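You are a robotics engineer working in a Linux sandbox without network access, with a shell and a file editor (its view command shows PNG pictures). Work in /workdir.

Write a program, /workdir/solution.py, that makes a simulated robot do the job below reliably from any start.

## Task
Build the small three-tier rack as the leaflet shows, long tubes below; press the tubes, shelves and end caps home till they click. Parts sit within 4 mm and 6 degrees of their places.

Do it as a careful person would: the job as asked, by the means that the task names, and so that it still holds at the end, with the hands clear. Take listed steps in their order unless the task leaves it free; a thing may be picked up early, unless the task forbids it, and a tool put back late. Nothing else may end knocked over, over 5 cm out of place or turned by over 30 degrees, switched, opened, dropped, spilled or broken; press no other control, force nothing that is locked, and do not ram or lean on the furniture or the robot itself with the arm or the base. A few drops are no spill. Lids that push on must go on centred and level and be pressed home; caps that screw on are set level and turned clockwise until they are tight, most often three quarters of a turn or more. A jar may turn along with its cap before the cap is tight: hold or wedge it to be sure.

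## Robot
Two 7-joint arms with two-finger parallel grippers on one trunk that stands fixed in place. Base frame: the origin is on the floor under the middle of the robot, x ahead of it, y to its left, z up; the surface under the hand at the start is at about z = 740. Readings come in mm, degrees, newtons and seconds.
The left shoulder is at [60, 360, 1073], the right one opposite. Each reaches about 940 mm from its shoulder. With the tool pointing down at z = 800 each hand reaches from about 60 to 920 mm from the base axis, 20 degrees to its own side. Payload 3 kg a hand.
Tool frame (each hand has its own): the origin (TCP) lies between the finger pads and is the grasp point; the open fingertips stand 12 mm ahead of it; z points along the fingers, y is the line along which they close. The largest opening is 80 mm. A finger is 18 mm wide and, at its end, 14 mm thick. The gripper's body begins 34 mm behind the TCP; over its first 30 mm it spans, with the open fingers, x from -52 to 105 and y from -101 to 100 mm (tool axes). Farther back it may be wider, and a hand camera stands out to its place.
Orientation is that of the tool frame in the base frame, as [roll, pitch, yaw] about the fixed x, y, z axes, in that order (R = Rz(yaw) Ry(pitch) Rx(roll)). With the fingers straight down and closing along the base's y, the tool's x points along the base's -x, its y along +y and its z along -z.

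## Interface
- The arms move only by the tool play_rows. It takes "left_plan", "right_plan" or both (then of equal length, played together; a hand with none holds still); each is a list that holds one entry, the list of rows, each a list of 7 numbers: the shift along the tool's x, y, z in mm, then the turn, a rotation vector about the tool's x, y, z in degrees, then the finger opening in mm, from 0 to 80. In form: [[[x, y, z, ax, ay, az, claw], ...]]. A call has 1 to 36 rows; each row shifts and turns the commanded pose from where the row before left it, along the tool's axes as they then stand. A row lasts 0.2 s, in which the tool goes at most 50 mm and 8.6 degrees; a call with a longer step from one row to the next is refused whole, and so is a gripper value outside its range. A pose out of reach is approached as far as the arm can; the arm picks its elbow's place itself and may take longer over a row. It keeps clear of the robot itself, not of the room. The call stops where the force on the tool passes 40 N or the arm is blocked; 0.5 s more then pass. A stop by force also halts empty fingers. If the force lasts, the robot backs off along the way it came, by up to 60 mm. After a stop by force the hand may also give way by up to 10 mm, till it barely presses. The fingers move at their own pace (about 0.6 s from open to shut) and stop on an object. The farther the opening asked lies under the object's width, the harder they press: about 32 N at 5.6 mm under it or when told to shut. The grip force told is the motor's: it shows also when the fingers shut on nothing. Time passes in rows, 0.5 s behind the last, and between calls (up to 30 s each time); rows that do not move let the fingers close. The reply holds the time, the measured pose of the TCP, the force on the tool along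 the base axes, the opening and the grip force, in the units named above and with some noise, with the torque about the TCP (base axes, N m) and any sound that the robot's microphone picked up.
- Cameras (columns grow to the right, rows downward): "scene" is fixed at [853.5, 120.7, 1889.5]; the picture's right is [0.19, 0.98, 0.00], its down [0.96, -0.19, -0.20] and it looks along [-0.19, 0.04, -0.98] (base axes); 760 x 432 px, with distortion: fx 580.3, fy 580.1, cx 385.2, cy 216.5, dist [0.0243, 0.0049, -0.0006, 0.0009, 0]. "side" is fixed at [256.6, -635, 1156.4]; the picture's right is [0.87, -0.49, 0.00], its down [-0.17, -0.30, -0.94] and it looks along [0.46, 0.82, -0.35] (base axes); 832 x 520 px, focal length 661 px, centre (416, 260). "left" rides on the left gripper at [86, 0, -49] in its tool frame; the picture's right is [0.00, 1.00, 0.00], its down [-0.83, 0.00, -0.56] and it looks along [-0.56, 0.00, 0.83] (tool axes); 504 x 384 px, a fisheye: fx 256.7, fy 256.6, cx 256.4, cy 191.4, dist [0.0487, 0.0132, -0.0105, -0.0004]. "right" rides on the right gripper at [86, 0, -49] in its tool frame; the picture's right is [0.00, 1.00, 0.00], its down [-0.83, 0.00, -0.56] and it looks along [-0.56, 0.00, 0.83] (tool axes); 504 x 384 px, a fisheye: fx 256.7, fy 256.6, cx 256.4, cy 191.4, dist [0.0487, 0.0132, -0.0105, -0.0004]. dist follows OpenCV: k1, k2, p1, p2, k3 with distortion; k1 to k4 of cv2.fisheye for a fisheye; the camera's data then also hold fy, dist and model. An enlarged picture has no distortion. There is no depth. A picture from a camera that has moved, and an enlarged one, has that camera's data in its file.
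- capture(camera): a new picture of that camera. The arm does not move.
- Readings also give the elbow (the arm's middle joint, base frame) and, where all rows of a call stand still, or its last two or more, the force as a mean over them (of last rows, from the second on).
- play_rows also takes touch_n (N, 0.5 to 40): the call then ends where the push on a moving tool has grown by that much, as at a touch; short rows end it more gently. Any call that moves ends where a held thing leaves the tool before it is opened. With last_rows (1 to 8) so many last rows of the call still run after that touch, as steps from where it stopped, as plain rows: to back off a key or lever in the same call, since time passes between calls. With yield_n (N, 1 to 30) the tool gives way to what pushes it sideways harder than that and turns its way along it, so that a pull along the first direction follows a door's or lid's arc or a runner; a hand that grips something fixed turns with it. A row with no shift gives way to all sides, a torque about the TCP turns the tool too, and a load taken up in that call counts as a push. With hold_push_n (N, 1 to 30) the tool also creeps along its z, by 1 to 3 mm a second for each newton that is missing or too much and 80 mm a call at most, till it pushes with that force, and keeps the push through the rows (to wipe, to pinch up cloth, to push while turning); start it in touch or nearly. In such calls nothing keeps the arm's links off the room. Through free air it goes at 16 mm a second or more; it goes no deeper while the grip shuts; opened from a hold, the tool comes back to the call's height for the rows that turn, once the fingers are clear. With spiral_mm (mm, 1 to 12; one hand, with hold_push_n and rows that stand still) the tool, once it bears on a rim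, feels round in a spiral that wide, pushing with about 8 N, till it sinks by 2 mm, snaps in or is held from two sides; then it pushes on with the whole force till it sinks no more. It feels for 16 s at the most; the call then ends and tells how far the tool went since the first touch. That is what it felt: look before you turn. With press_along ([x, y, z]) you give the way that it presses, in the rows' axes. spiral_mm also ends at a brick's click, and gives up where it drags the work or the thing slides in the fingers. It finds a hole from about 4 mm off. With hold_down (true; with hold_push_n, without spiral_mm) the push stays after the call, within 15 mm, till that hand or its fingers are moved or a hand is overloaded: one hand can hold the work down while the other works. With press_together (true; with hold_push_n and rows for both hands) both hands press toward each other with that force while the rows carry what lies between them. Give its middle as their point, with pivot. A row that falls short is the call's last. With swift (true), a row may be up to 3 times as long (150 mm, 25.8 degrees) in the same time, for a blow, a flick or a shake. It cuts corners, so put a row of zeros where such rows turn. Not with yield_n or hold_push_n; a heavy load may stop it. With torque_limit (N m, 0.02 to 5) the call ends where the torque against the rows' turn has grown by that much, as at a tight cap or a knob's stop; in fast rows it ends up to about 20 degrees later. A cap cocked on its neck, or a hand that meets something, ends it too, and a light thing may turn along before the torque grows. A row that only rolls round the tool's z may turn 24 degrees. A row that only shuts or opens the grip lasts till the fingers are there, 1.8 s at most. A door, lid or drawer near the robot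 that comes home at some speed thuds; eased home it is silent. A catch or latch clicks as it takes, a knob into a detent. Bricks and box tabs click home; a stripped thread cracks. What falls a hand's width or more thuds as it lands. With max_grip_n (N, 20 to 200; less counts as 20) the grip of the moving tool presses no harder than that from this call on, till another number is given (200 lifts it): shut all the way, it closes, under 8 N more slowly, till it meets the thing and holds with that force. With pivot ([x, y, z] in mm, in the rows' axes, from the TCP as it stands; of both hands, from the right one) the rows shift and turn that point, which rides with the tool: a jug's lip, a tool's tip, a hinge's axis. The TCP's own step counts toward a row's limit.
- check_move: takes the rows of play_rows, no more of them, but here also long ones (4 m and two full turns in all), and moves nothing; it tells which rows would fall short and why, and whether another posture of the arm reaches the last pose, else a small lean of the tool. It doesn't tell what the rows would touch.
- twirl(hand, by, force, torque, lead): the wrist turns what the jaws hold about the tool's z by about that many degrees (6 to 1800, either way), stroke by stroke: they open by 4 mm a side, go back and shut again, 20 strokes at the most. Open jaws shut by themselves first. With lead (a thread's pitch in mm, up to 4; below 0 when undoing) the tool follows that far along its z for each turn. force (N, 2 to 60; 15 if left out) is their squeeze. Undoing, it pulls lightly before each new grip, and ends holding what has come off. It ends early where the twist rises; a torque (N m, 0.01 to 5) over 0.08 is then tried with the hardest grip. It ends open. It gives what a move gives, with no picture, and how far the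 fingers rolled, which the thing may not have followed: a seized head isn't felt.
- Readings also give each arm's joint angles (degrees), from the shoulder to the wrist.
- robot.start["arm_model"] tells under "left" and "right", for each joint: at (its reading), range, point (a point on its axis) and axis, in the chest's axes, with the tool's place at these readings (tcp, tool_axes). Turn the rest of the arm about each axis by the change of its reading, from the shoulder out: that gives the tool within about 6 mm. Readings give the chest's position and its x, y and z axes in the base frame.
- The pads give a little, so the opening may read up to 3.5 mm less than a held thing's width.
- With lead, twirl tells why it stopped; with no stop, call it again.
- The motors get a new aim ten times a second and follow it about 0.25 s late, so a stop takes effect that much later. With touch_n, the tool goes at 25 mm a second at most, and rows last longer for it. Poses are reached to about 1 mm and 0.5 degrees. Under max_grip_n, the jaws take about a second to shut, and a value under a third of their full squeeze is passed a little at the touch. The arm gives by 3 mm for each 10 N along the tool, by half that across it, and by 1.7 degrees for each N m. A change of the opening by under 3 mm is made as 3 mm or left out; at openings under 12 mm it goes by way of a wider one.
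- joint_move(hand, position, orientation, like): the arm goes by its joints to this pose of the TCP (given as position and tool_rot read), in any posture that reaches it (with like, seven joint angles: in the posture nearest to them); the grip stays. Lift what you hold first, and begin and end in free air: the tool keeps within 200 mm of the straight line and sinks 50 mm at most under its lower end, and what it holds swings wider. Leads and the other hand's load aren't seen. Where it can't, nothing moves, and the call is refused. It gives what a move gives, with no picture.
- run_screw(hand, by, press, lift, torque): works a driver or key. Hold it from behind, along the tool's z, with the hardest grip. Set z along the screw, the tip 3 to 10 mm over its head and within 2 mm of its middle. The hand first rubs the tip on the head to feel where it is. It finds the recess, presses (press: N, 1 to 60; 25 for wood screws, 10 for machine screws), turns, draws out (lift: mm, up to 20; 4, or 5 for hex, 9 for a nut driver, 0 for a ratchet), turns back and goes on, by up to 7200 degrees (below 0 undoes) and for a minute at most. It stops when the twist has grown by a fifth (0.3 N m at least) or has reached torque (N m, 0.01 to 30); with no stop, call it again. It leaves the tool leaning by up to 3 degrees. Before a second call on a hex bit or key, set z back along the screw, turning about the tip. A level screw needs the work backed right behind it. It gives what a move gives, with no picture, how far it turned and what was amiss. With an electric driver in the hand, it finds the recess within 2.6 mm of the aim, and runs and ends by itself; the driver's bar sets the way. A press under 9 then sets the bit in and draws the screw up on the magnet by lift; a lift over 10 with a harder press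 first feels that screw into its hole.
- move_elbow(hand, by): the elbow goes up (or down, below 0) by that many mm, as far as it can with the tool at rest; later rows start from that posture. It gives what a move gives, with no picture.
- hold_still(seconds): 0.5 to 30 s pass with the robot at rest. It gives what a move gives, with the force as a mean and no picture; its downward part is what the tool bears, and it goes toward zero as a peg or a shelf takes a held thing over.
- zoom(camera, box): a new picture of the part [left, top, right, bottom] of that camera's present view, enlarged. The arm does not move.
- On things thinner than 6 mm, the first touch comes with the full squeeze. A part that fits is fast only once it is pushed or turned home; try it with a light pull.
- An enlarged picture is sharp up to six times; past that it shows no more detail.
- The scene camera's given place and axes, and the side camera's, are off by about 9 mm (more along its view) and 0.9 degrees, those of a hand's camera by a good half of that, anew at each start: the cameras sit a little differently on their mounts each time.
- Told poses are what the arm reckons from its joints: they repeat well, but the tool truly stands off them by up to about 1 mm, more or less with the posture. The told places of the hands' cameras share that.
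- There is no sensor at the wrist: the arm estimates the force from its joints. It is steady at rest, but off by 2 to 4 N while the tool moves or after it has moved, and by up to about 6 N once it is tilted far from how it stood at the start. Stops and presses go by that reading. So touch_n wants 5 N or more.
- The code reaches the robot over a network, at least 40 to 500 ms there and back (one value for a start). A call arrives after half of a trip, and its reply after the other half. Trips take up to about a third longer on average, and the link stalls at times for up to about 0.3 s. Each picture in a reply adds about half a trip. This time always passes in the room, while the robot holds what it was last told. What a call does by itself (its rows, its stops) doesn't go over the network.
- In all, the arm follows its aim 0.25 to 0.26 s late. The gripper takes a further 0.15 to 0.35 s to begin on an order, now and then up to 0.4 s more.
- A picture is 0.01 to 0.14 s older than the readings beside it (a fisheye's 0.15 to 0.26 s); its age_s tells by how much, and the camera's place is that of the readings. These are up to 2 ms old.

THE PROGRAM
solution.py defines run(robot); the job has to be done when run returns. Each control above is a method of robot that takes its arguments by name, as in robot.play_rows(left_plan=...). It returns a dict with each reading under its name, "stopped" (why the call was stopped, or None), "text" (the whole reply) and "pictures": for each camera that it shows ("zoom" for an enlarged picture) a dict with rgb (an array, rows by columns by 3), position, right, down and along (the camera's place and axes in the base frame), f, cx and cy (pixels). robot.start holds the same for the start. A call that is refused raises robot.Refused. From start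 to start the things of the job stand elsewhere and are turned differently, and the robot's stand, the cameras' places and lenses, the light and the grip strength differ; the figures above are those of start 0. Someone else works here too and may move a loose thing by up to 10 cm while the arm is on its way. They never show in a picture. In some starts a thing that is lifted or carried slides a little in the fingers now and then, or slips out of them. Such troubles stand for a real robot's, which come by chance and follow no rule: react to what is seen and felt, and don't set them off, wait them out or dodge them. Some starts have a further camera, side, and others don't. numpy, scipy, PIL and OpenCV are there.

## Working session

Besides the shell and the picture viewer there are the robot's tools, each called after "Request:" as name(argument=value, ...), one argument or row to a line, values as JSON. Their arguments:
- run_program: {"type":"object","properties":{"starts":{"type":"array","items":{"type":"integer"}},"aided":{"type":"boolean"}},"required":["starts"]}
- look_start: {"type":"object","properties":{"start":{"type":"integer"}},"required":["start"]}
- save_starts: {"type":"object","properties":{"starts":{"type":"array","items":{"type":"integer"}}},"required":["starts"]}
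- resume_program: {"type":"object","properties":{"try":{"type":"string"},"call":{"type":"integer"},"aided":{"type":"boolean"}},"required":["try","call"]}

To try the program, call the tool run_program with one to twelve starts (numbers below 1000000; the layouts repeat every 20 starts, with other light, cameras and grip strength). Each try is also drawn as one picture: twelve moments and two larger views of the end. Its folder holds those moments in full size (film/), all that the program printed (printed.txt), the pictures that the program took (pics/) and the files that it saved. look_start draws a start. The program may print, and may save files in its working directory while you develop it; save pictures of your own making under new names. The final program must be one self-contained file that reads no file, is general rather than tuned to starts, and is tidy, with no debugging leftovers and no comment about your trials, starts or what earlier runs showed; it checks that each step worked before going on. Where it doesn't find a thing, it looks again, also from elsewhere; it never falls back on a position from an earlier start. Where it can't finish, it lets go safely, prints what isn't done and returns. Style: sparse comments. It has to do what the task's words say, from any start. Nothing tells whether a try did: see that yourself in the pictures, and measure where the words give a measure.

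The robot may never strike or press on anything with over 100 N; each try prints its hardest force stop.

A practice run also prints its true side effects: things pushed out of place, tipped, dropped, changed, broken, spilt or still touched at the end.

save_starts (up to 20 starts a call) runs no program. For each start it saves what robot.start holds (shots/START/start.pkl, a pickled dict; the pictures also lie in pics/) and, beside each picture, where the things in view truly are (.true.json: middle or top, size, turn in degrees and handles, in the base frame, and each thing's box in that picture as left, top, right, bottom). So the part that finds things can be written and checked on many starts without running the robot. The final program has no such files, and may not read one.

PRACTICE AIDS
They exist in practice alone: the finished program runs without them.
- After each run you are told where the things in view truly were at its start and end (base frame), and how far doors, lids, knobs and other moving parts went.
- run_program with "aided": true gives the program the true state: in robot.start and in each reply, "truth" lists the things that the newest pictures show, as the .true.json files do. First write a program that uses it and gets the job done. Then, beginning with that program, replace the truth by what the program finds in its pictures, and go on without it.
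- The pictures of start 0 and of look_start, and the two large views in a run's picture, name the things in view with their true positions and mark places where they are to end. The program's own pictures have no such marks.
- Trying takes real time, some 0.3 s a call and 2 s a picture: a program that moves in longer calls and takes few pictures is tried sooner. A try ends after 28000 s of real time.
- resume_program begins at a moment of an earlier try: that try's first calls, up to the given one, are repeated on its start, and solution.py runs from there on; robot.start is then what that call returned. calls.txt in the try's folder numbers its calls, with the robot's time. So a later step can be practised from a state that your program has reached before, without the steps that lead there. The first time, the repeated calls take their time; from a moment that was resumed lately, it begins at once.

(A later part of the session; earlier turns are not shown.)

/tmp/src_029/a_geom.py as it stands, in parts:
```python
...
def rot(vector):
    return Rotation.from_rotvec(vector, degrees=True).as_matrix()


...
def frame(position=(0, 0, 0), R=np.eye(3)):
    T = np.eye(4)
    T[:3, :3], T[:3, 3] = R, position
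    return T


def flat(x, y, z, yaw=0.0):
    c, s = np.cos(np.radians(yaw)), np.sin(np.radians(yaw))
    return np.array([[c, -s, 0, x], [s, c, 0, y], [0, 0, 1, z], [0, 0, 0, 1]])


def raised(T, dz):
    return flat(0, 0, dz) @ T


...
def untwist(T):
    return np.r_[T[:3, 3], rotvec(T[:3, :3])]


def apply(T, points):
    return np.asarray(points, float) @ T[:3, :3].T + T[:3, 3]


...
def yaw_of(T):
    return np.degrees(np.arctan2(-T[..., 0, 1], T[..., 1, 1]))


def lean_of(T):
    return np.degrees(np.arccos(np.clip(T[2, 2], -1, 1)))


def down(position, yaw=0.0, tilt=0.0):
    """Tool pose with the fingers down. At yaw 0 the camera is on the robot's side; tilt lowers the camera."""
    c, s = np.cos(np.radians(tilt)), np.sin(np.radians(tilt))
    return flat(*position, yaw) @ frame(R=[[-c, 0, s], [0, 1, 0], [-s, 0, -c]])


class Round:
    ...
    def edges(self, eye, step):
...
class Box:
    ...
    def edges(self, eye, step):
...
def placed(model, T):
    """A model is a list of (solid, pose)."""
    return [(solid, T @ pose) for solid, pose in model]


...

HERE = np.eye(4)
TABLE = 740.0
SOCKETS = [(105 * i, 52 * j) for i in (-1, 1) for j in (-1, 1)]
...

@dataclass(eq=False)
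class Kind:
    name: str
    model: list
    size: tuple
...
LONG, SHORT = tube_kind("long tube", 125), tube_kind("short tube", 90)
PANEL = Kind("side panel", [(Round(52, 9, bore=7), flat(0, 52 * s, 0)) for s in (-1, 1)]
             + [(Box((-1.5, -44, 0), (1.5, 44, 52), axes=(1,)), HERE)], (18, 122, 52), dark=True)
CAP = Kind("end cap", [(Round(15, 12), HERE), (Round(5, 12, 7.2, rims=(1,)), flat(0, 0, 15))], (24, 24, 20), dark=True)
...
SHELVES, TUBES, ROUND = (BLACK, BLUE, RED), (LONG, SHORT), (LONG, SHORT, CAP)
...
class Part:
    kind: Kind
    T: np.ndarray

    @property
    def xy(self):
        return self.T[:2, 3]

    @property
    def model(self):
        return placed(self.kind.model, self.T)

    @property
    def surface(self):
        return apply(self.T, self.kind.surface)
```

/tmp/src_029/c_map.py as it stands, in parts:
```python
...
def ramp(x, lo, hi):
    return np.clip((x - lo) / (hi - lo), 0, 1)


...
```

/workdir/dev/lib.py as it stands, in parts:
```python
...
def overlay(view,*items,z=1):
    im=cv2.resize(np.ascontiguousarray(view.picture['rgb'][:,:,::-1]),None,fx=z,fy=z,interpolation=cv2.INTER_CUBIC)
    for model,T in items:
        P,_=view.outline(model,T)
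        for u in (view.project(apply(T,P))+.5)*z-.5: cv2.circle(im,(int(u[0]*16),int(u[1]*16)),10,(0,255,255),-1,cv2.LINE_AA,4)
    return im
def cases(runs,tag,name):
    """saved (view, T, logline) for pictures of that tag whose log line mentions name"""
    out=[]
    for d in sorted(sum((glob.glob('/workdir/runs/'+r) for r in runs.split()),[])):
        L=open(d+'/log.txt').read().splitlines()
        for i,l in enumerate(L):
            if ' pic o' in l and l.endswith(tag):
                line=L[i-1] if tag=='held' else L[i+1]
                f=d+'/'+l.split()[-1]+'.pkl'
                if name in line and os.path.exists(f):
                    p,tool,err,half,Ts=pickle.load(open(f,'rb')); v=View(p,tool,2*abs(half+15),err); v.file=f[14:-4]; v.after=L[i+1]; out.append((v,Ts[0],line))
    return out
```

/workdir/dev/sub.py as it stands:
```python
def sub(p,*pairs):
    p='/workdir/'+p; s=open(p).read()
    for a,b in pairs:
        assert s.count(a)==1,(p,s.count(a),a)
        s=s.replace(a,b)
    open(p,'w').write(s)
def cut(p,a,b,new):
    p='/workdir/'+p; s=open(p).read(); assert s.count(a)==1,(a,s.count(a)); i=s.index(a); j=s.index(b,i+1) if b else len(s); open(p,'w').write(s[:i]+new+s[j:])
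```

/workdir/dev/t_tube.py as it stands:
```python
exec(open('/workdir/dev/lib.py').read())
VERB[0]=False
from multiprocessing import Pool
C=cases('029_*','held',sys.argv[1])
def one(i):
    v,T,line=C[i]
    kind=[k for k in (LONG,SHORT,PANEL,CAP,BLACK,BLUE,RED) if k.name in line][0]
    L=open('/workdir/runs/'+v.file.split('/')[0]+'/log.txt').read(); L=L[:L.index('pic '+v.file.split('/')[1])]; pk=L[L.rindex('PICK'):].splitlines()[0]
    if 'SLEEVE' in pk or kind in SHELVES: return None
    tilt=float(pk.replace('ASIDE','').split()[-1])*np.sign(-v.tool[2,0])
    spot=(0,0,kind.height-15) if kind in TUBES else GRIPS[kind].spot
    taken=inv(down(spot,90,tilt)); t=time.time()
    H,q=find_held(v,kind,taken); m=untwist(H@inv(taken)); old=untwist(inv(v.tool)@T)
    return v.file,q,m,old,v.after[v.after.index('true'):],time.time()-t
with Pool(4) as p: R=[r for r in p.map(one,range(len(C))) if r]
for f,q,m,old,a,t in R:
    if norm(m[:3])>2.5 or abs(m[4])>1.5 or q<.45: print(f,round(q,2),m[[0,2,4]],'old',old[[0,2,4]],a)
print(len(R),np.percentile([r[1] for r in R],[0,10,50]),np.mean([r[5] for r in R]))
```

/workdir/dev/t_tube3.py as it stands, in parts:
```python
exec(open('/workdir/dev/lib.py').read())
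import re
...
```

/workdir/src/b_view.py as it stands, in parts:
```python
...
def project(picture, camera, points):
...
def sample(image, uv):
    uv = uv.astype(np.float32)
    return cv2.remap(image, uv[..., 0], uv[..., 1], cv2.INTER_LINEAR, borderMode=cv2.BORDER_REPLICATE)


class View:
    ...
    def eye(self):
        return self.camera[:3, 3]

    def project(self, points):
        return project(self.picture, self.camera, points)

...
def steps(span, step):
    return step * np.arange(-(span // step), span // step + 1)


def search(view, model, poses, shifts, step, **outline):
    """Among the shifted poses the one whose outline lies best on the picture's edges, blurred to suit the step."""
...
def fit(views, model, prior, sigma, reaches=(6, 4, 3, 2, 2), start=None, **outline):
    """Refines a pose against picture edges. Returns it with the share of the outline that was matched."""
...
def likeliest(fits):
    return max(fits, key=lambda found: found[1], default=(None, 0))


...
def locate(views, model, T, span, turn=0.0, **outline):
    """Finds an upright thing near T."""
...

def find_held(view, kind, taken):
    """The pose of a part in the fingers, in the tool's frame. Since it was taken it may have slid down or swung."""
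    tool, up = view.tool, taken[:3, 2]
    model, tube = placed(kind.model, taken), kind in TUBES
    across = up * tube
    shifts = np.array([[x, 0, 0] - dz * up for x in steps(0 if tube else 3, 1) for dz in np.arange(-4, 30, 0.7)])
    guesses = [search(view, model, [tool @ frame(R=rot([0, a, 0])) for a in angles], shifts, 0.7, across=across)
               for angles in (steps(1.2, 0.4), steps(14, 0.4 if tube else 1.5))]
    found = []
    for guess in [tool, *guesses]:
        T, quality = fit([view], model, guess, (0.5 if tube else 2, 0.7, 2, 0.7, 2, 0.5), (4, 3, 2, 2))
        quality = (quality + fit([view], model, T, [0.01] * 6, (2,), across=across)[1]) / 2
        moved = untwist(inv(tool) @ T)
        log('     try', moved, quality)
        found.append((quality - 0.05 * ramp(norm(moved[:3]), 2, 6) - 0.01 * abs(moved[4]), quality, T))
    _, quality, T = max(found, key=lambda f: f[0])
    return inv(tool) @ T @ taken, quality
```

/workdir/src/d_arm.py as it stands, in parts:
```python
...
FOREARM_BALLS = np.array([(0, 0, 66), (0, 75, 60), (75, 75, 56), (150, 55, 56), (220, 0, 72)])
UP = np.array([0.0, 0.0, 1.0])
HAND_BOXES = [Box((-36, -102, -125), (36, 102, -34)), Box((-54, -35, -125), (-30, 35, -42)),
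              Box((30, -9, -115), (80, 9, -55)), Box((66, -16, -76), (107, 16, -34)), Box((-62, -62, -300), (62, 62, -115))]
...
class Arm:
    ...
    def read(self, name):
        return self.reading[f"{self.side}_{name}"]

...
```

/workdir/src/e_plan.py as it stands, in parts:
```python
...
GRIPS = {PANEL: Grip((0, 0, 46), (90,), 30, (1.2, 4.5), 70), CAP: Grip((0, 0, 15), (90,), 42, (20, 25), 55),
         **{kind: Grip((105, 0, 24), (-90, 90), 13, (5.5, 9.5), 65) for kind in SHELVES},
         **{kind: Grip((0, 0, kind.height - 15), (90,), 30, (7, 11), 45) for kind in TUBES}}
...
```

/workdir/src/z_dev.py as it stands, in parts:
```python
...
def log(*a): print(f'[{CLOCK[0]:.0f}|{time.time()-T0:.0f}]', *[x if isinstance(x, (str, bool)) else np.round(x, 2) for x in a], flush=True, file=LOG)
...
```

View /tmp/a.png

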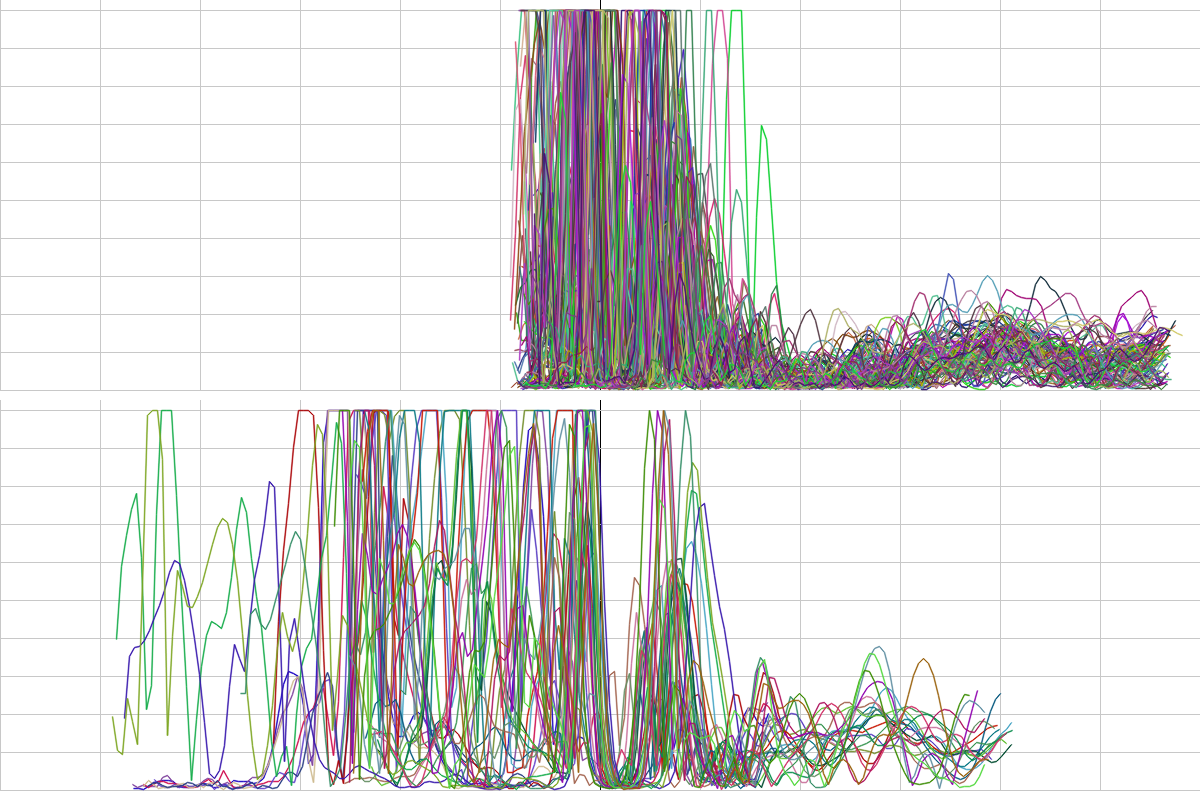

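```bash
cd /workdir; python3 - <<'EOF'
exec(open('/workdir/dev/sub.py').read())
cut('src/b_view.py','def find_held(',None,'''def tube_slides(view, kind, T):
    """How far a held tube may have slid down: its side is smooth, so the first sharp edge along it is near its top."""
    slides = np.arange(32, -8, -0.25)
    middle = apply(T, UP * (kind.height - slides[:, None]))
    uv = view.project(middle + steps(1.5, 0.5)[:, None, None] * view.tool[:3, 1])
    slope = norm(np.diff(sample(view.image, uv).mean(0), axis=0), axis=1) / norm(np.diff(uv[0], axis=0), axis=1)
    first = slides[np.argmax(np.r_[slope, np.inf] > 10)]
    log('first', first)
    return np.arange(first - 6, first + 3, 0.7) if first > 6 else [0]


def find_held(view, kind, taken):
    """The pose of a part in the fingers, in the tool's frame. Since it was taken it may have slid down or swung."""
    tool, up, tube = view.tool, taken[:3, 2], kind in TUBES
    model = placed(kind.model, taken)
    slides = tube_slides(view, kind, tool @ taken) if tube else np.arange(-4, 22, 0.7)
    shifts = np.array([[x, y, 0] - dz * up for x in steps(0 if tube else 3, 1) for y in steps(1, 1) for dz in slides])
    guesses = [search(view, model, [tool @ frame(R=rot([0, a, 0])) for a in angles], shifts, 0.7, across=up * tube)
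               for angles in (steps(1.2, 0.4), steps(12, 0.4 if tube else 1.5))]
    found = []
    for guess in guesses + [tool] * int(min(slides) < 3):
        T, quality = fit([view], model, guess, (1.2, 0.7, 0.7 if tube else 2, 0.7, 2, 0.5), (5, 4, 3, 2, 2))
        quality = (quality + fit([view], model, T, [0.01] * 6, (2,), across=up * tube)[1]) / 2
        moved = untwist(inv(tool) @ T)
        log('     try', moved, quality)
        found.append((quality - 0.15 * ramp(norm(moved[:3]), 2, 6) - 0.03 * min(abs(moved[4]), 6), quality, T))
    _, quality, T = max(found, key=lambda f: f[0])
    return inv(tool) @ T @ taken, quality
''')
sub('src/d_arm.py',('UP = np.array([0.0, 0.0, 1.0])\n',''))
sub('src/a_geom.py',('HERE = np.eye(4)\n','HERE, UP = np.eye(4), np.array([0.0, 0.0, 1.0])\n'))
EOF
OMP_NUM_THREADS=1 python3 dev/t_tube.py tube; OMP_NUM_THREADS=1 python3 dev/t_tube.py panel;  OMP_NUM_THREADS=1 python3 dev/t_tube.py cap
```

```text
029_start63/o055_held 0.8 [-0.64 -0.55  1.52] old [-0.01  0.26  0.14] true T[ 2.6 -1.2  0.1] tilt 0/0.2 dyaw 0
029_start64/o023_held 0.82 [0.77 3.3  1.57] old [1.1  0.03 1.08] true T[ 5.4 -0.5  0.2] tilt 0/1.1 dyaw 0
029_start65/o028_held 0.8 [ 0.16 17.51 -0.6 ] old [-0.44  1.09 -0.64] true T[ 0.6  0.6 18.5] tilt 0/0.6 dyaw -7
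029_start65/o030_held 0.87 [-0.16 18.32  0.18] old [-0.25  1.21 -0.14] true T[ 0.7  0.2 18.4] tilt 1/0.4 dyaw -7
029_start65/o032_held 0.71 [ 0.28 18.04 -0.01] old [-0.15  1.67 -0.07] true T[ 1.2  0.1 17.4] tilt 1/0.2 dyaw -7
029_start65/o034_held 0.78 [-0.23 18.09  0.42] old [-0.27  1.35 -0.37] true T[ 1.4  0.5 17.2] tilt 1/0.3 dyaw -7
029_start65/o036_held 0.83 [-0.04 18.07  1.24] old [-0.09  0.82  0.22] true T[ 1.4  0.5 18.3] tilt 2/0.9 dyaw -7
029_start65/o038_held 0.87 [ 0.11 18.37  1.57] old [ 0.22  1.56 -0.43] true T[ 2.   0.1 17.3] tilt 2/0.5 dyaw -7
029_start65/o041_held 0.86 [-0.07 11.81  1.8 ] old [-0.11  0.21  0.53] true T[ 1.6  0.3 12.4] tilt 3/1.1 dyaw -7
029_start65/o043_held 0.65 [0.38 7.26 0.46] old [0.26 0.4  1.26] true T[1.6 0.7 8. ] tilt 4/0.8 dyaw -7
029_start65/o045_held 0.56 [0.2  6.77 1.44] old [ 0.51 -0.12  1.74] true T[2.1 0.3 8.6] tilt 4/0.5 dyaw -7
029_start65/o047_held 0.68 [0.48 6.23 1.89] old [0.76 0.23 1.78] true T[2.3 0.1 7.1] tilt 4/0.1 dyaw -6
029_start65/o049_held 0.71 [0.82 7.79 9.28] old [ 0.37 -0.41  1.55] true T[ 4.4 -0.2  8.4] tilt 5/0.3 dyaw -6
029_start65/o051_held 0.51 [0.45 5.88 1.52] old [0.88 0.12 2.04] true T[ 4.  -0.3  7.8] tilt 6/0.7 dyaw -6
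029_start65/o054_held 0.86 [0.57 7.12 9.11] old [-1.5  10.79  9.81] true T[ 1.4  0.6 -2.9] tilt 7/8.0 dyaw -6
029_start65/o056_held 0.84 [0.69 7.27 8.17] old [ 0.91 -0.31  1.6 ] true T[5.  0.3 7.2] tilt 1/8.1 dyaw -6
029_start65/o058_held 0.79 [0.53 7.07 9.47] old [-7.33 10.1  13.86] true T[ 4.   0.2 -1.3] tilt 7/12.1 dyaw -6
029_start65/o060_held 0.73 [0.51 7.3  7.95] old [ 1.52 -0.01  2.49] true T[4.4 0.2 7.4] tilt 5/11.2 dyaw -6
029_start65/o062_held 0.8 [ 1.15  6.94 11.01] old [ 0.98 -0.31  2.42] true T[5.4 0.3 7.9] tilt 6/0.2 dyaw -6
029_start65/o064_held 0.43 [0.57 9.81 0.12] old [ 0.53 -0.45  1.55] true T[7.3 0.  7.7] tilt 7/1.3 dyaw -6
029_start65/o066_held 0.81 [1.02 6.76 9.11] old [-5.25 11.12 12.18] true T[ 4.7  0.2 -2.9] tilt 8/10.6 dyaw -6
029_start65/o068_held 0.75 [0.86 6.94 9.26] old [ 1.39 -0.22  2.39] true T[5.7 0.5 6.8] tilt 2/9.5 dyaw -6
029_start65/o070_held 0.83 [ 0.7   7.09 10.34] old [ 1.01 -0.37  2.3 ] true T[6.2 0.3 7.7] tilt 7/0.3 dyaw -6
029_start70/o066_held 0.41 [-0.34 -0.11  0.47] old [-0.24  0.12 -0.06] true T[-0.  -0.9 -0.1] tilt 0/0.2 dyaw 1
029_start71/o025_held 0.58 [-0.24 -0.26  7.75] old [ 0.12 -0.06  1.04] true T[-0.2  1.7  0.7] tilt 0/0.7 dyaw -0
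029_start72/o062_held 0.82 [-0.04 -0.68  2.26] old [3.96 0.13 0.8 ] true T[2.5 0.6 0.3] tilt 0/0.8 dyaw -1
029_start74/o027_held 0.54 [ 0.15 19.53 -0.18] old [-0.85 -0.12 -2.23] true T[ 3.9 -0.1 20.6] tilt 1/2.4 dyaw -6
029_start74/o029_held 0.64 [ 0.72 19.48  1.75] old [ 12.28 -11.82 -15.02] true T[ 0.7 -0.  33.5] tilt 2/12.9 dyaw -6
029_start74/o031_held 0.46 [-0.09 24.92 -0.61] old [-0.09  0.12 -0.32] true T[ 1.4 -0.2 20.3] tilt 15/14.6 dyaw -5
029_start74/o033_held 0.57 [ 0.95 29.36  2.25] old [-0.86  0.37 -2.05] true T[ 3.4  0.2 20.3] tilt 1/1.7 dyaw -7
029_start74/o035_held 0.67 [ 0.36 13.7   0.92] old [-0.89 -0.71 -1.03] true T[ 3.4 -0.9 15. ] tilt 3/1.2 dyaw -6
029_start74/o037_held 0.64 [0.7  4.64 6.69] old [-1.03 -0.15 -1.48] true T[ 5.5 -0.4  9. ] tilt 3/0.8 dyaw -6
029_start74/o039_held 0.64 [0.8  8.19 4.93] old [-0.66 -0.53 -0.35] true T[ 4.5 -1.1  9.8] tilt 5/1.4 dyaw -7
029_start74/o041_held 0.44 [-0.25  7.9   0.36] old [-0.17  0.77 -1.23] true T[ 5.  -0.6  8. ] tilt 3/1.4 dyaw -7
029_start74/o043_held 0.67 [0.64 8.39 5.7 ] old [-0.68 -0.47 -1.36] true T[ 5.  -0.4 10.1] tilt 5/0.3 dyaw -6
029_start74/o045_held 0.72 [0.56 8.34 5.5 ] old [-0.54 -0.79 -1.01] true T[ 6.3 -0.1  9.7] tilt 6/0.4 dyaw -7
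029_start74/o047_held 0.62 [-0.13  8.42 -0.76] old [-0.18 -0.39 -0.28] true T[ 6.6 -0.6  9.1] tilt 6/0.7 dyaw -7
029_start74/o079_held 0.67 [ 0.29  0.22 -1.73] old [ 0.2  -0.43  0.06] true T[ 1.8 -1.1  0.5] tilt 0/0.2 dyaw -0
126 [0.41 0.56 0.73] 0.10970565629383874
029_start64/o067_held 0.69 [1.3  2.89 0.04] old [ 0.37  1.08 -0.07] true T[ 1.1  0.4 -1. ] tilt 0/0.3 dyaw 1
029_start69/o012_held 0.78 [ 0.37  5.62 -0.29] old [-0.22  5.94 -0.08] true T[-0.2 -1.  -0.6] tilt 1/0.5 dyaw 0
029_start70/o012_held 0.33 [ 0.6  -0.47  0.69] old [-0.35  1.14  0.24] true T[-0.1 -1.3 -1.6] tilt 0/1.3 dyaw 0
029_start70/o040_held 0.54 [-0.82  3.92  1.74] old [-2.53  6.41  2.73] true T[ 1.5 -1.1 -6.7] tilt 0/2.7 dyaw 0
029_start71/o066_held 0.77 [ 2.73 -0.94 -0.04] old [ 2.4  -0.93  0.09] true T[-1.8  0.9  0.9] tilt 0/0.1 dyaw 0
029_start72/o039_held 0.71 [ 0.45 -2.71 -0.39] old [ 0.13 -1.24 -0.06] true T[ 1.3 -0.8  0.5] tilt 0/0.1 dyaw 0
029_start75/o014_held 0.79 [ 2.24  1.05 -0.21] old [ 0.65  0.09 -0.02] true T[-0.2 -0.9  0.3] tilt 0/0.1 dyaw 1
76 [0.33 0.68 0.74] 0.5132895519858912
029_start63/o085_held 0.63 [-2.16 -1.61  0.42] old [-0.69  0.36  0.36] true -
029_start64/o049_held 0.82 [0.06 0.88 1.5 ] old [ 0.97 -0.17 -0.88] true -
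029_start67/o077_held 0.53 [-1.83  1.92  0.35] old [-1.63  0.23 -0.04] true -
029_start69/o086_held 0.89 [0.36 2.63 0.63] old [-0.48  0.45  0.26] true -
029_start72/o082_held 0.71 [-2.01  0.75  1.6 ] old [-1.55  1.32  1.07] true -
029_start74/o022_held 0.65 [ 2.89 -0.91  0.35] old [ 1.3  -0.96  0.23] true -
66 [0.53 0.63 0.73] 0.40104089361248596
```

```bash
cd /workdir; cat > dev/t_tube2.py <<'EOF'
exec(open('/workdir/dev/lib.py').read())
C={c[0].file[9:16]:c for c in cases('029_*','held','')}
ims=[]
for n in sys.argv[1].split():
    v,T,line=C[n]; kind=[k for k in (LONG,SHORT,PANEL,CAP) if k.name in line][0]
    L=open('/workdir/runs/'+v.file.split('/')[0]+'/log.txt').read(); L=L[:L.index('pic '+v.file.split('/')[1])]; pk=L[L.rindex('PICK'):].splitlines()[0]
    tilt=float(pk.replace('ASIDE','').split()[-1])*np.sign(-v.tool[2,0]); taken=inv(down(GRIPS[kind].spot,90,tilt))
    print(n,line[line.index('held'):][:70]); H,q=find_held(v,kind,taken)
    col=[]
    for P in (T@taken,v.tool@H):
        im=overlay(v,(kind.model,P),z=2); u=v.project(apply(P,kind.surface))*2; lo=np.maximum(u.min(0)-15,0).astype(int); hi=(u.max(0)+15).astype(int)
        c=cv2.resize(im[lo[1]:hi[1],lo[0]:hi[0]],(300,300)); c=(255*(c/255.)**.6).astype(np.uint8); cv2.putText(c,n,(2,14),0,.5,(0,255,255),1); col.append(c)
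    ims.append(np.vstack(col))
cv2.imwrite('/tmp/a.jpg',np.hstack(ims))
EOF
python3 dev/t_tube2.py "63/o085 69/o086 67/o077 74/o022 70/o040"
```

```text
63/o085 held end cap 0.65 [-0.69  0.15  0.36 -0.04  0.36 -0.  ] or 0.65 [-0.59
         try [-2.16  0.15 -1.61 -0.07  0.42  0.  ] 0.63
         try [-2.16  0.15 -1.61 -0.07  0.42  0.  ] 0.63
         try [-0.08 -0.06 -0.44 -0.    0.04  0.  ] 0.06
69/o086 held end cap 0.84 [-0.48  0.53  0.45  0.04  0.26  0.  ] or 0.85 [-0.47
         try [ 0.36  0.61  2.63  0.09  0.63 -0.  ] 0.89
         try [ 0.37  0.6   2.62  0.09  0.81 -0.  ] 0.89
         try [-0.03 -0.21  0.05 -0.01 -0.12 -0.  ] 0.17
67/o077 held end cap 0.56 [-1.63 -0.78  0.23  0.11 -0.04  0.  ] or 0.55 [-1.79
         try [-1.83 -0.95  1.92 -0.01  0.35  0.  ] 0.53
         try [-1.81 -0.94  1.88  0.01  0.69 -0.  ] 0.53
         try [-1.1  -0.82  1.32  0.04 -0.38  0.  ] 0.43
74/o022 held end cap 0.65 [ 1.3   0.64 -0.96 -0.06  0.23  0.01] or 0.38 [-7.36
         try [ 2.89  0.75 -0.91 -0.    0.35  0.  ] 0.65
         try [ 2.89  0.75 -0.91 -0.    0.35  0.  ] 0.65
         try [ 0.19  0.47  0.67  0.05 -0.09  0.  ] 0.42
70/o040 held side panel 0.34 [-0.11  0.38 -0.28 -0.72  0.87  0.14] or 0.49 [-2
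         try [-0.7   1.37  5.05  0.21  0.8   0.05] 0.49
         try [-0.82  1.45  3.92  0.31  1.74  0.08] 0.54
         try [ 0.34  0.65 -0.48 -0.53  0.61  0.2 ] 0.38
```

View /tmp/a.jpg

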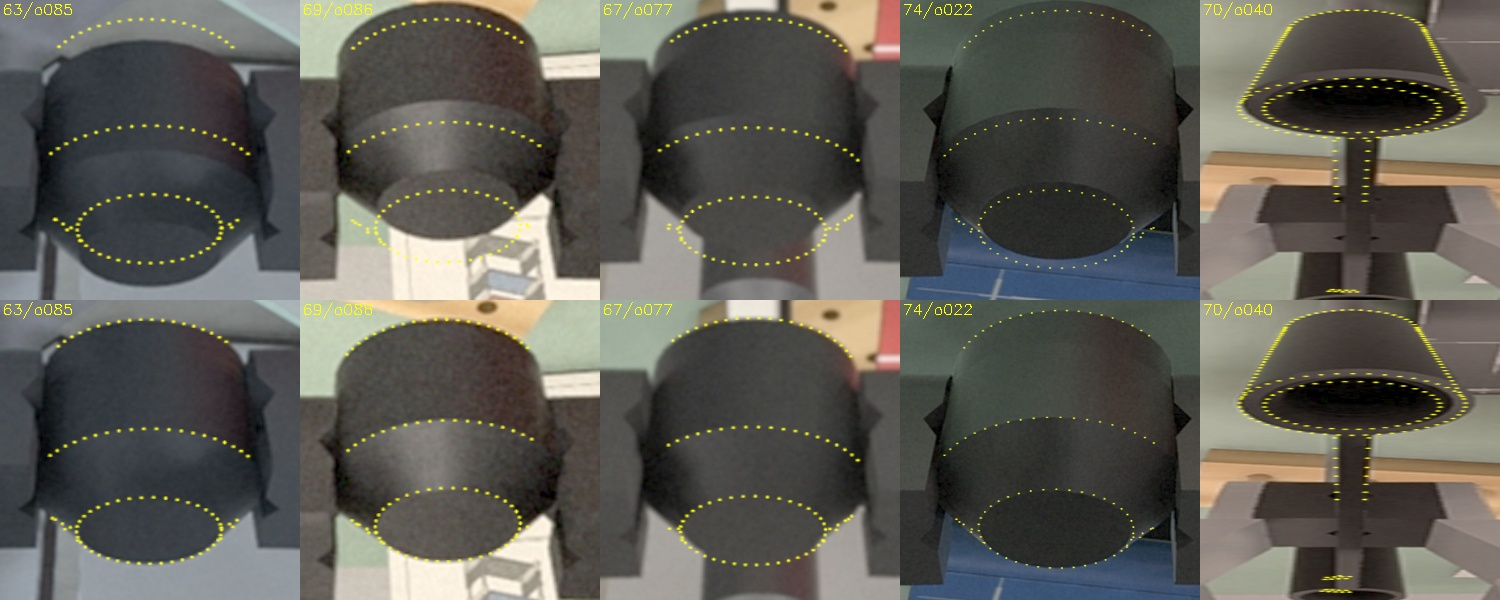

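```bash
cd /workdir; grep -E "WORLD|TROUBLE|\] rack " runs/028_start60/log.txt | tail -12 | cut -c1-200; cat dev/mock.py; ls runs/028_start60/*.pkl | tail -3; ls runs/029_start71/survey* runs/029_start74/survey*
```

```text
[567|453] rack 0.82 [523.12  55.65 875.31] 90.51 [ 0.33 -0.31  0.31]
[605|485] rack 0.65 [523.81  54.64 874.96] 90.18 [ 0.69 -1.01 -0.04]
[635|514] TROUBLE the end cap left the fingers
[670|535] rack 0.95 [522.53  55.71 975.03] 90.41 [-1.28  1.08  0.03]
[670|539] WORLD o069 [('tube ', 810, -60), ('end c', 742, 252), ('end c', 510, 433), ('end c', 553, 341), ('end c', 603, 240)]
[694|552] TROUBLE the end cap left the fingers
[727|574] rack 0.95 [522.5   55.58 975.03] 90.41 [-0.03 -0.14  0.03]
[727|580] WORLD o072 [('tube ', 810, -61), ('end c', 510, 433), ('end c', 553, 341), ('end c', 624, 215), ('end c', 603, 240)]
[745|590] TROUBLE the left arm was stopped: stopped in row 6 (left hand): the arm was blocked (forearm on something outside); the commanded pose is now the measured one
[782|616] rack 0.94 [522.71  56.1  975.02] 89.98 [0.21 0.52 0.02]
[782|621] WORLD o074 [('tube ', 810, -60), ('end c', 510, 433), ('end c', 553, 341), ('end c', 624, 215), ('end c', 603, 241)]
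[798|630] TROUBLE the left arm was stopped: stopped in row 6 (left hand): the arm was blocked (forearm on something outside); the commanded pose is now the measured one
exec(open('/workdir/dev/lib.py').read())
import traceback
KINDS={k.name:k for k in (BLACK,BLUE,RED,LONG,SHORT,PANEL,CAP,BLOCK)}
S0=pickle.load(open('/workdir/shots/0/start.pkl','rb'))
class Mock:
    class Refused(Exception): pass
    def __init__(s):
        s.start=dict(S0); s.P={'left':down((470,90,1100)),'right':down((470,-90,1100))}; s.P['left']=down((390,390,1130)); s.w={'left':80,'right':80}; s.rows=0; s.start.update(s.read()); s.paths=[]
    def read(s):
        r={'stopped':None,'heard':'snap','time_s':0}
        for k,T in s.P.items():
            r.update({k+'_position':T[:3,3].copy(),k+'_tool_rot':Rotation.from_matrix(T[:3,:3]).as_euler('xyz',degrees=True),k+'_grip_width':s.w[k],k+'_joint angles':[0]*7,k+'_force':np.zeros(3),k+'_wrist_torque':np.zeros(3)})
        return r
    def play_rows(s,left_plan=None,right_plan=None,**o):
        k='left' if left_plan else 'right'; rows=(left_plan or right_plan)[0]; assert len(rows)<=36
        path=[]
        for r in rows:
            assert norm(r[:3])<=50 and norm(r[3:6])<=8.6,r
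            s.P[k]=s.P[k]@twist(r[:6]); s.w[k]=r[6]; s.rows+=1; path.append(s.P[k])
        s.hook(k,np.array(path))
        return s.read()
class Dummy:
    def __init__(s,T): s.tool=T
Arm.look=lambda s,points=None: Dummy(s.pose)
Arm.holds=lambda s: True
Job.measure_load=lambda *a: None
Job.height_over_seat=lambda *a: (0,1)
def locate(views,model,T,*a,**k): return T,.9
def fit(views,model,T,*a,**k): return T,.9
def load_world(d):
    top,parts,T=pickle.load(open(d+'/world.pkl','rb'))
    return World(Room(top,(-540,540)),[Part(KINDS[n],P) for n,P in parts])
def draw(w,extra=()):
    im=np.dstack([w.room.top*70]*3).astype(np.uint8); col={BLACK:(255,255,255),BLUE:(255,128,0),RED:(0,0,255),PANEL:(0,255,0),CAP:(0,255,255)}
    for p,c,th in [(p,col.get(p.kind,(0,128,255)),1) for p in w.parts]+list(extra):
        q=(apply(p.T,p.kind.box.corners()[[0,2,6,4]])[:,:2]-ORIGIN)/CELL; cv2.polylines(im,[np.int32(q[:,::-1].round())],True,c,th)
    return np.ascontiguousarray(im[::-1,::-1][40:,20:-20])
def trial(d,verb=False):
    VERB[0]=False; L=[]
    def lg(*a):
        L.append(a)
        if verb and a[0] not in('seen','held','rack','align','short','press','pressed','level','DONE'): print('   ',*[x if isinstance(x,(str,bool)) else np.round(x,1) for x in a])
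    globals()['log']=lg
    r=Mock(); job=Job(r); job.world=load_world(d); w0=World(job.world.room,[Part(p.kind,p.T.copy()) for p in job.world.parts]); bad=[0]; wall=[99]
    def hook(k,path):
        a=job.arms[k=='right']; bad[0]+=int(np.isinf(a.posture(path)[2]).sum()); wall[0]=min(wall[0],job.world.without(*job.world.parts).with_rack(None).clearances(a,path,a.opening,a.load)[1].min())
    r.hook=hook; t=time.time(); msg='ok'; extra=[]; extra2=[]; t1=0
    try:
        for n in range(45):
            job.step()
            if n==0: t1=time.time()-t
            if job.world.rack and not extra: extra=[(Part(BLACK,job.world.rack.deck.T),(255,0,255),2)]
            extra2+=[(Part(p.kind,p.T),(255,0,255),1) for p in job.world.of(PANEL,CAP) if not any(norm(p.xy-q.xy)<1 for q in w0.parts)]
            if not job.todo and not job.to_press: break
        else: msg='FAIL moves'
    except Trouble as e: msg='FAIL '+str(e)+f' ({len(job.todo)} left)'
    picks=[a for a in L if a[0]=='PICK']
    print(d[-7:],msg,f'{t1:.0f}/{time.time()-t:.0f}s rows',r.rows,'asides',sum(a[-1]=='ASIDE' for a in picks)-1,'unreach',bad[0],'wall',round(wall[0]),' '.join(f'{a[1][0] if a[1][:2] not in("bl","si") else a[1][:3]}{a[2][0].upper()}{"~"*(a[-1]=="ASIDE")}{"S"*(a[-2]=="SLEEVE")}{a[4]:.0f}'+(f'/{a[6]:.0f}' if a[6]>1 else '') for a in picks),flush=True)
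    im=draw(w0,extra+extra2); cv2.putText(im,d[-2:],(5,20),0,.6,(255,255,255),1); return im
if __name__=='__main__':
    ds=[d for d in sorted(glob.glob('/workdir/runs/02[56]_*')) if len(sys.argv)<2 or d[-2:] in sys.argv[1:]]
    if len(ds)>2:
        from multiprocessing import Pool
        ims=Pool(2).map(trial,ds,1)
    else: ims=[trial(d,True) for d in ds]
    while len(ims)%4: ims.append(ims[0]*0)
    cv2.imwrite('/workdir/v/mock.png',np.vstack([np.hstack(ims[i:i+4]) for i in range(0,len(ims),4)]))
runs/028_start60/survey070.pkl
runs/028_start60/survey072.pkl
runs/028_start60/world.pkl
runs/029_start71/survey000.pkl
runs/029_start71/survey009.pkl
runs/029_start71/survey043.pkl
runs/029_start71/survey062.pkl
runs/029_start71/survey069.pkl
runs/029_start71/survey071.pkl
runs/029_start71/survey074.pkl
runs/029_start71/survey076.pkl
runs/029_start71/survey078.pkl
runs/029_start71/survey080.pkl
runs/029_start74/survey000.pkl
runs/029_start74/survey009.pkl
runs/029_start74/survey013.pkl
runs/029_start74/survey023.pkl
runs/029_start74/survey098.pkl
runs/029_start74/survey110.pkl
runs/029_start74/survey113.pkl
runs/029_start74/survey116.pkl
```

```bash
cd /workdir; python3 - <<'EOF'
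exec(open('/workdir/dev/sub.py').read())
sub('src/a_geom.py',
('''    @property
    def xy(self):
        return self.T[:2, 3]
''','''    @property
    def xy(self):
        return apply(self.T, UP * self.kind.height / 2)[:2]

    @property
    def lean(self):
        return round(lean_of(self.T))
'''),
('''

@dataclass(eq=False)
class Part:''','''LEANS = {PANEL: (0, 90), CAP: (0, 90, 134, 180)}


def resting(kind, lean):
    """The pose of a part that rests over the origin with its top leaning toward x."""
    T = frame(R=rot([0, lean, 0])) @ flat(0, 0, -kind.height / 2)
    return raised(T, -min(apply(pose, solid.edges(UP, 1)[0])[:, 2].min() for solid, pose in placed(kind.model, T)))


@dataclass(eq=False)
class Part:'''))
EOF
cat > dev/t_cap.py <<'EOF'
exec(open('/workdir/dev/lib.py').read())
C={c[0].file[9:16]:c for c in cases('029_*','pick','cap')}
ims=[]
for n in ['74/o098','74/o110','74/o113','74/o023']+list(C)[:3]:
    v,T,line=C[n]; t=time.time(); out=[]
    for lean in LEANS[CAP]:
        R=resting(CAP,lean); m=placed(CAP.model,R)
        f=[locate([v],m,flat(*T[:3,3],y),9,silhouette=True) for y in (range(0,360,20) if lean%180 else [0])]
        P,q=likeliest(f); P,q=fit([v],m,P,(3,3,.3,.02,.02,15 if lean%180 else .01),silhouette=True); out.append((q,lean,P,m))
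    print(n,[(l,round(q,2),round(float(yaw_of(P)))) for q,l,P,m in out],round(time.time()-t,1))
    q,l,P,m=max(out,key=lambda o:o[0]); im=overlay(v,(m,P)); ims.append(cv2.resize((255*(im/255.)**.6).astype(np.uint8),(400,400)))
cv2.imwrite('/tmp/a.jpg',np.hstack(ims[:3]))
EOF
OMP_NUM_THREADS=1 python3 dev/t_cap.py
```

```text
74/o098 [(0, 0.32, 0), (90, 0.59, -141), (134, 0.6, -108), (180, 0.31, 0)] 1.4
74/o110 [(0, 0.3, 0), (90, 0.59, -141), (134, 0.69, -108), (180, 0.32, 0)] 1.3
74/o113 [(0, 0.31, 0), (90, 0.59, -142), (134, 0.64, -111), (180, 0.33, 0)] 1.2
74/o023 [(0, 0.79, 0), (90, 0.49, 159), (134, 0.45, 159), (180, 0.35, 0)] 1.6
62/o013 [(0, 0.88, 0), (90, 0.56, 60), (134, 0.49, 59), (180, 0.4, 0)] 1.7
62/o071 [(0, 0.93, 0), (90, 0.6, 3), (134, 0.5, 4), (180, 0.43, 0)] 1.6
62/o078 [(0, 0.08, 0), (90, 0.09, -1), (134, 0.11, -179), (180, 0.06, 0)] 1.3
```

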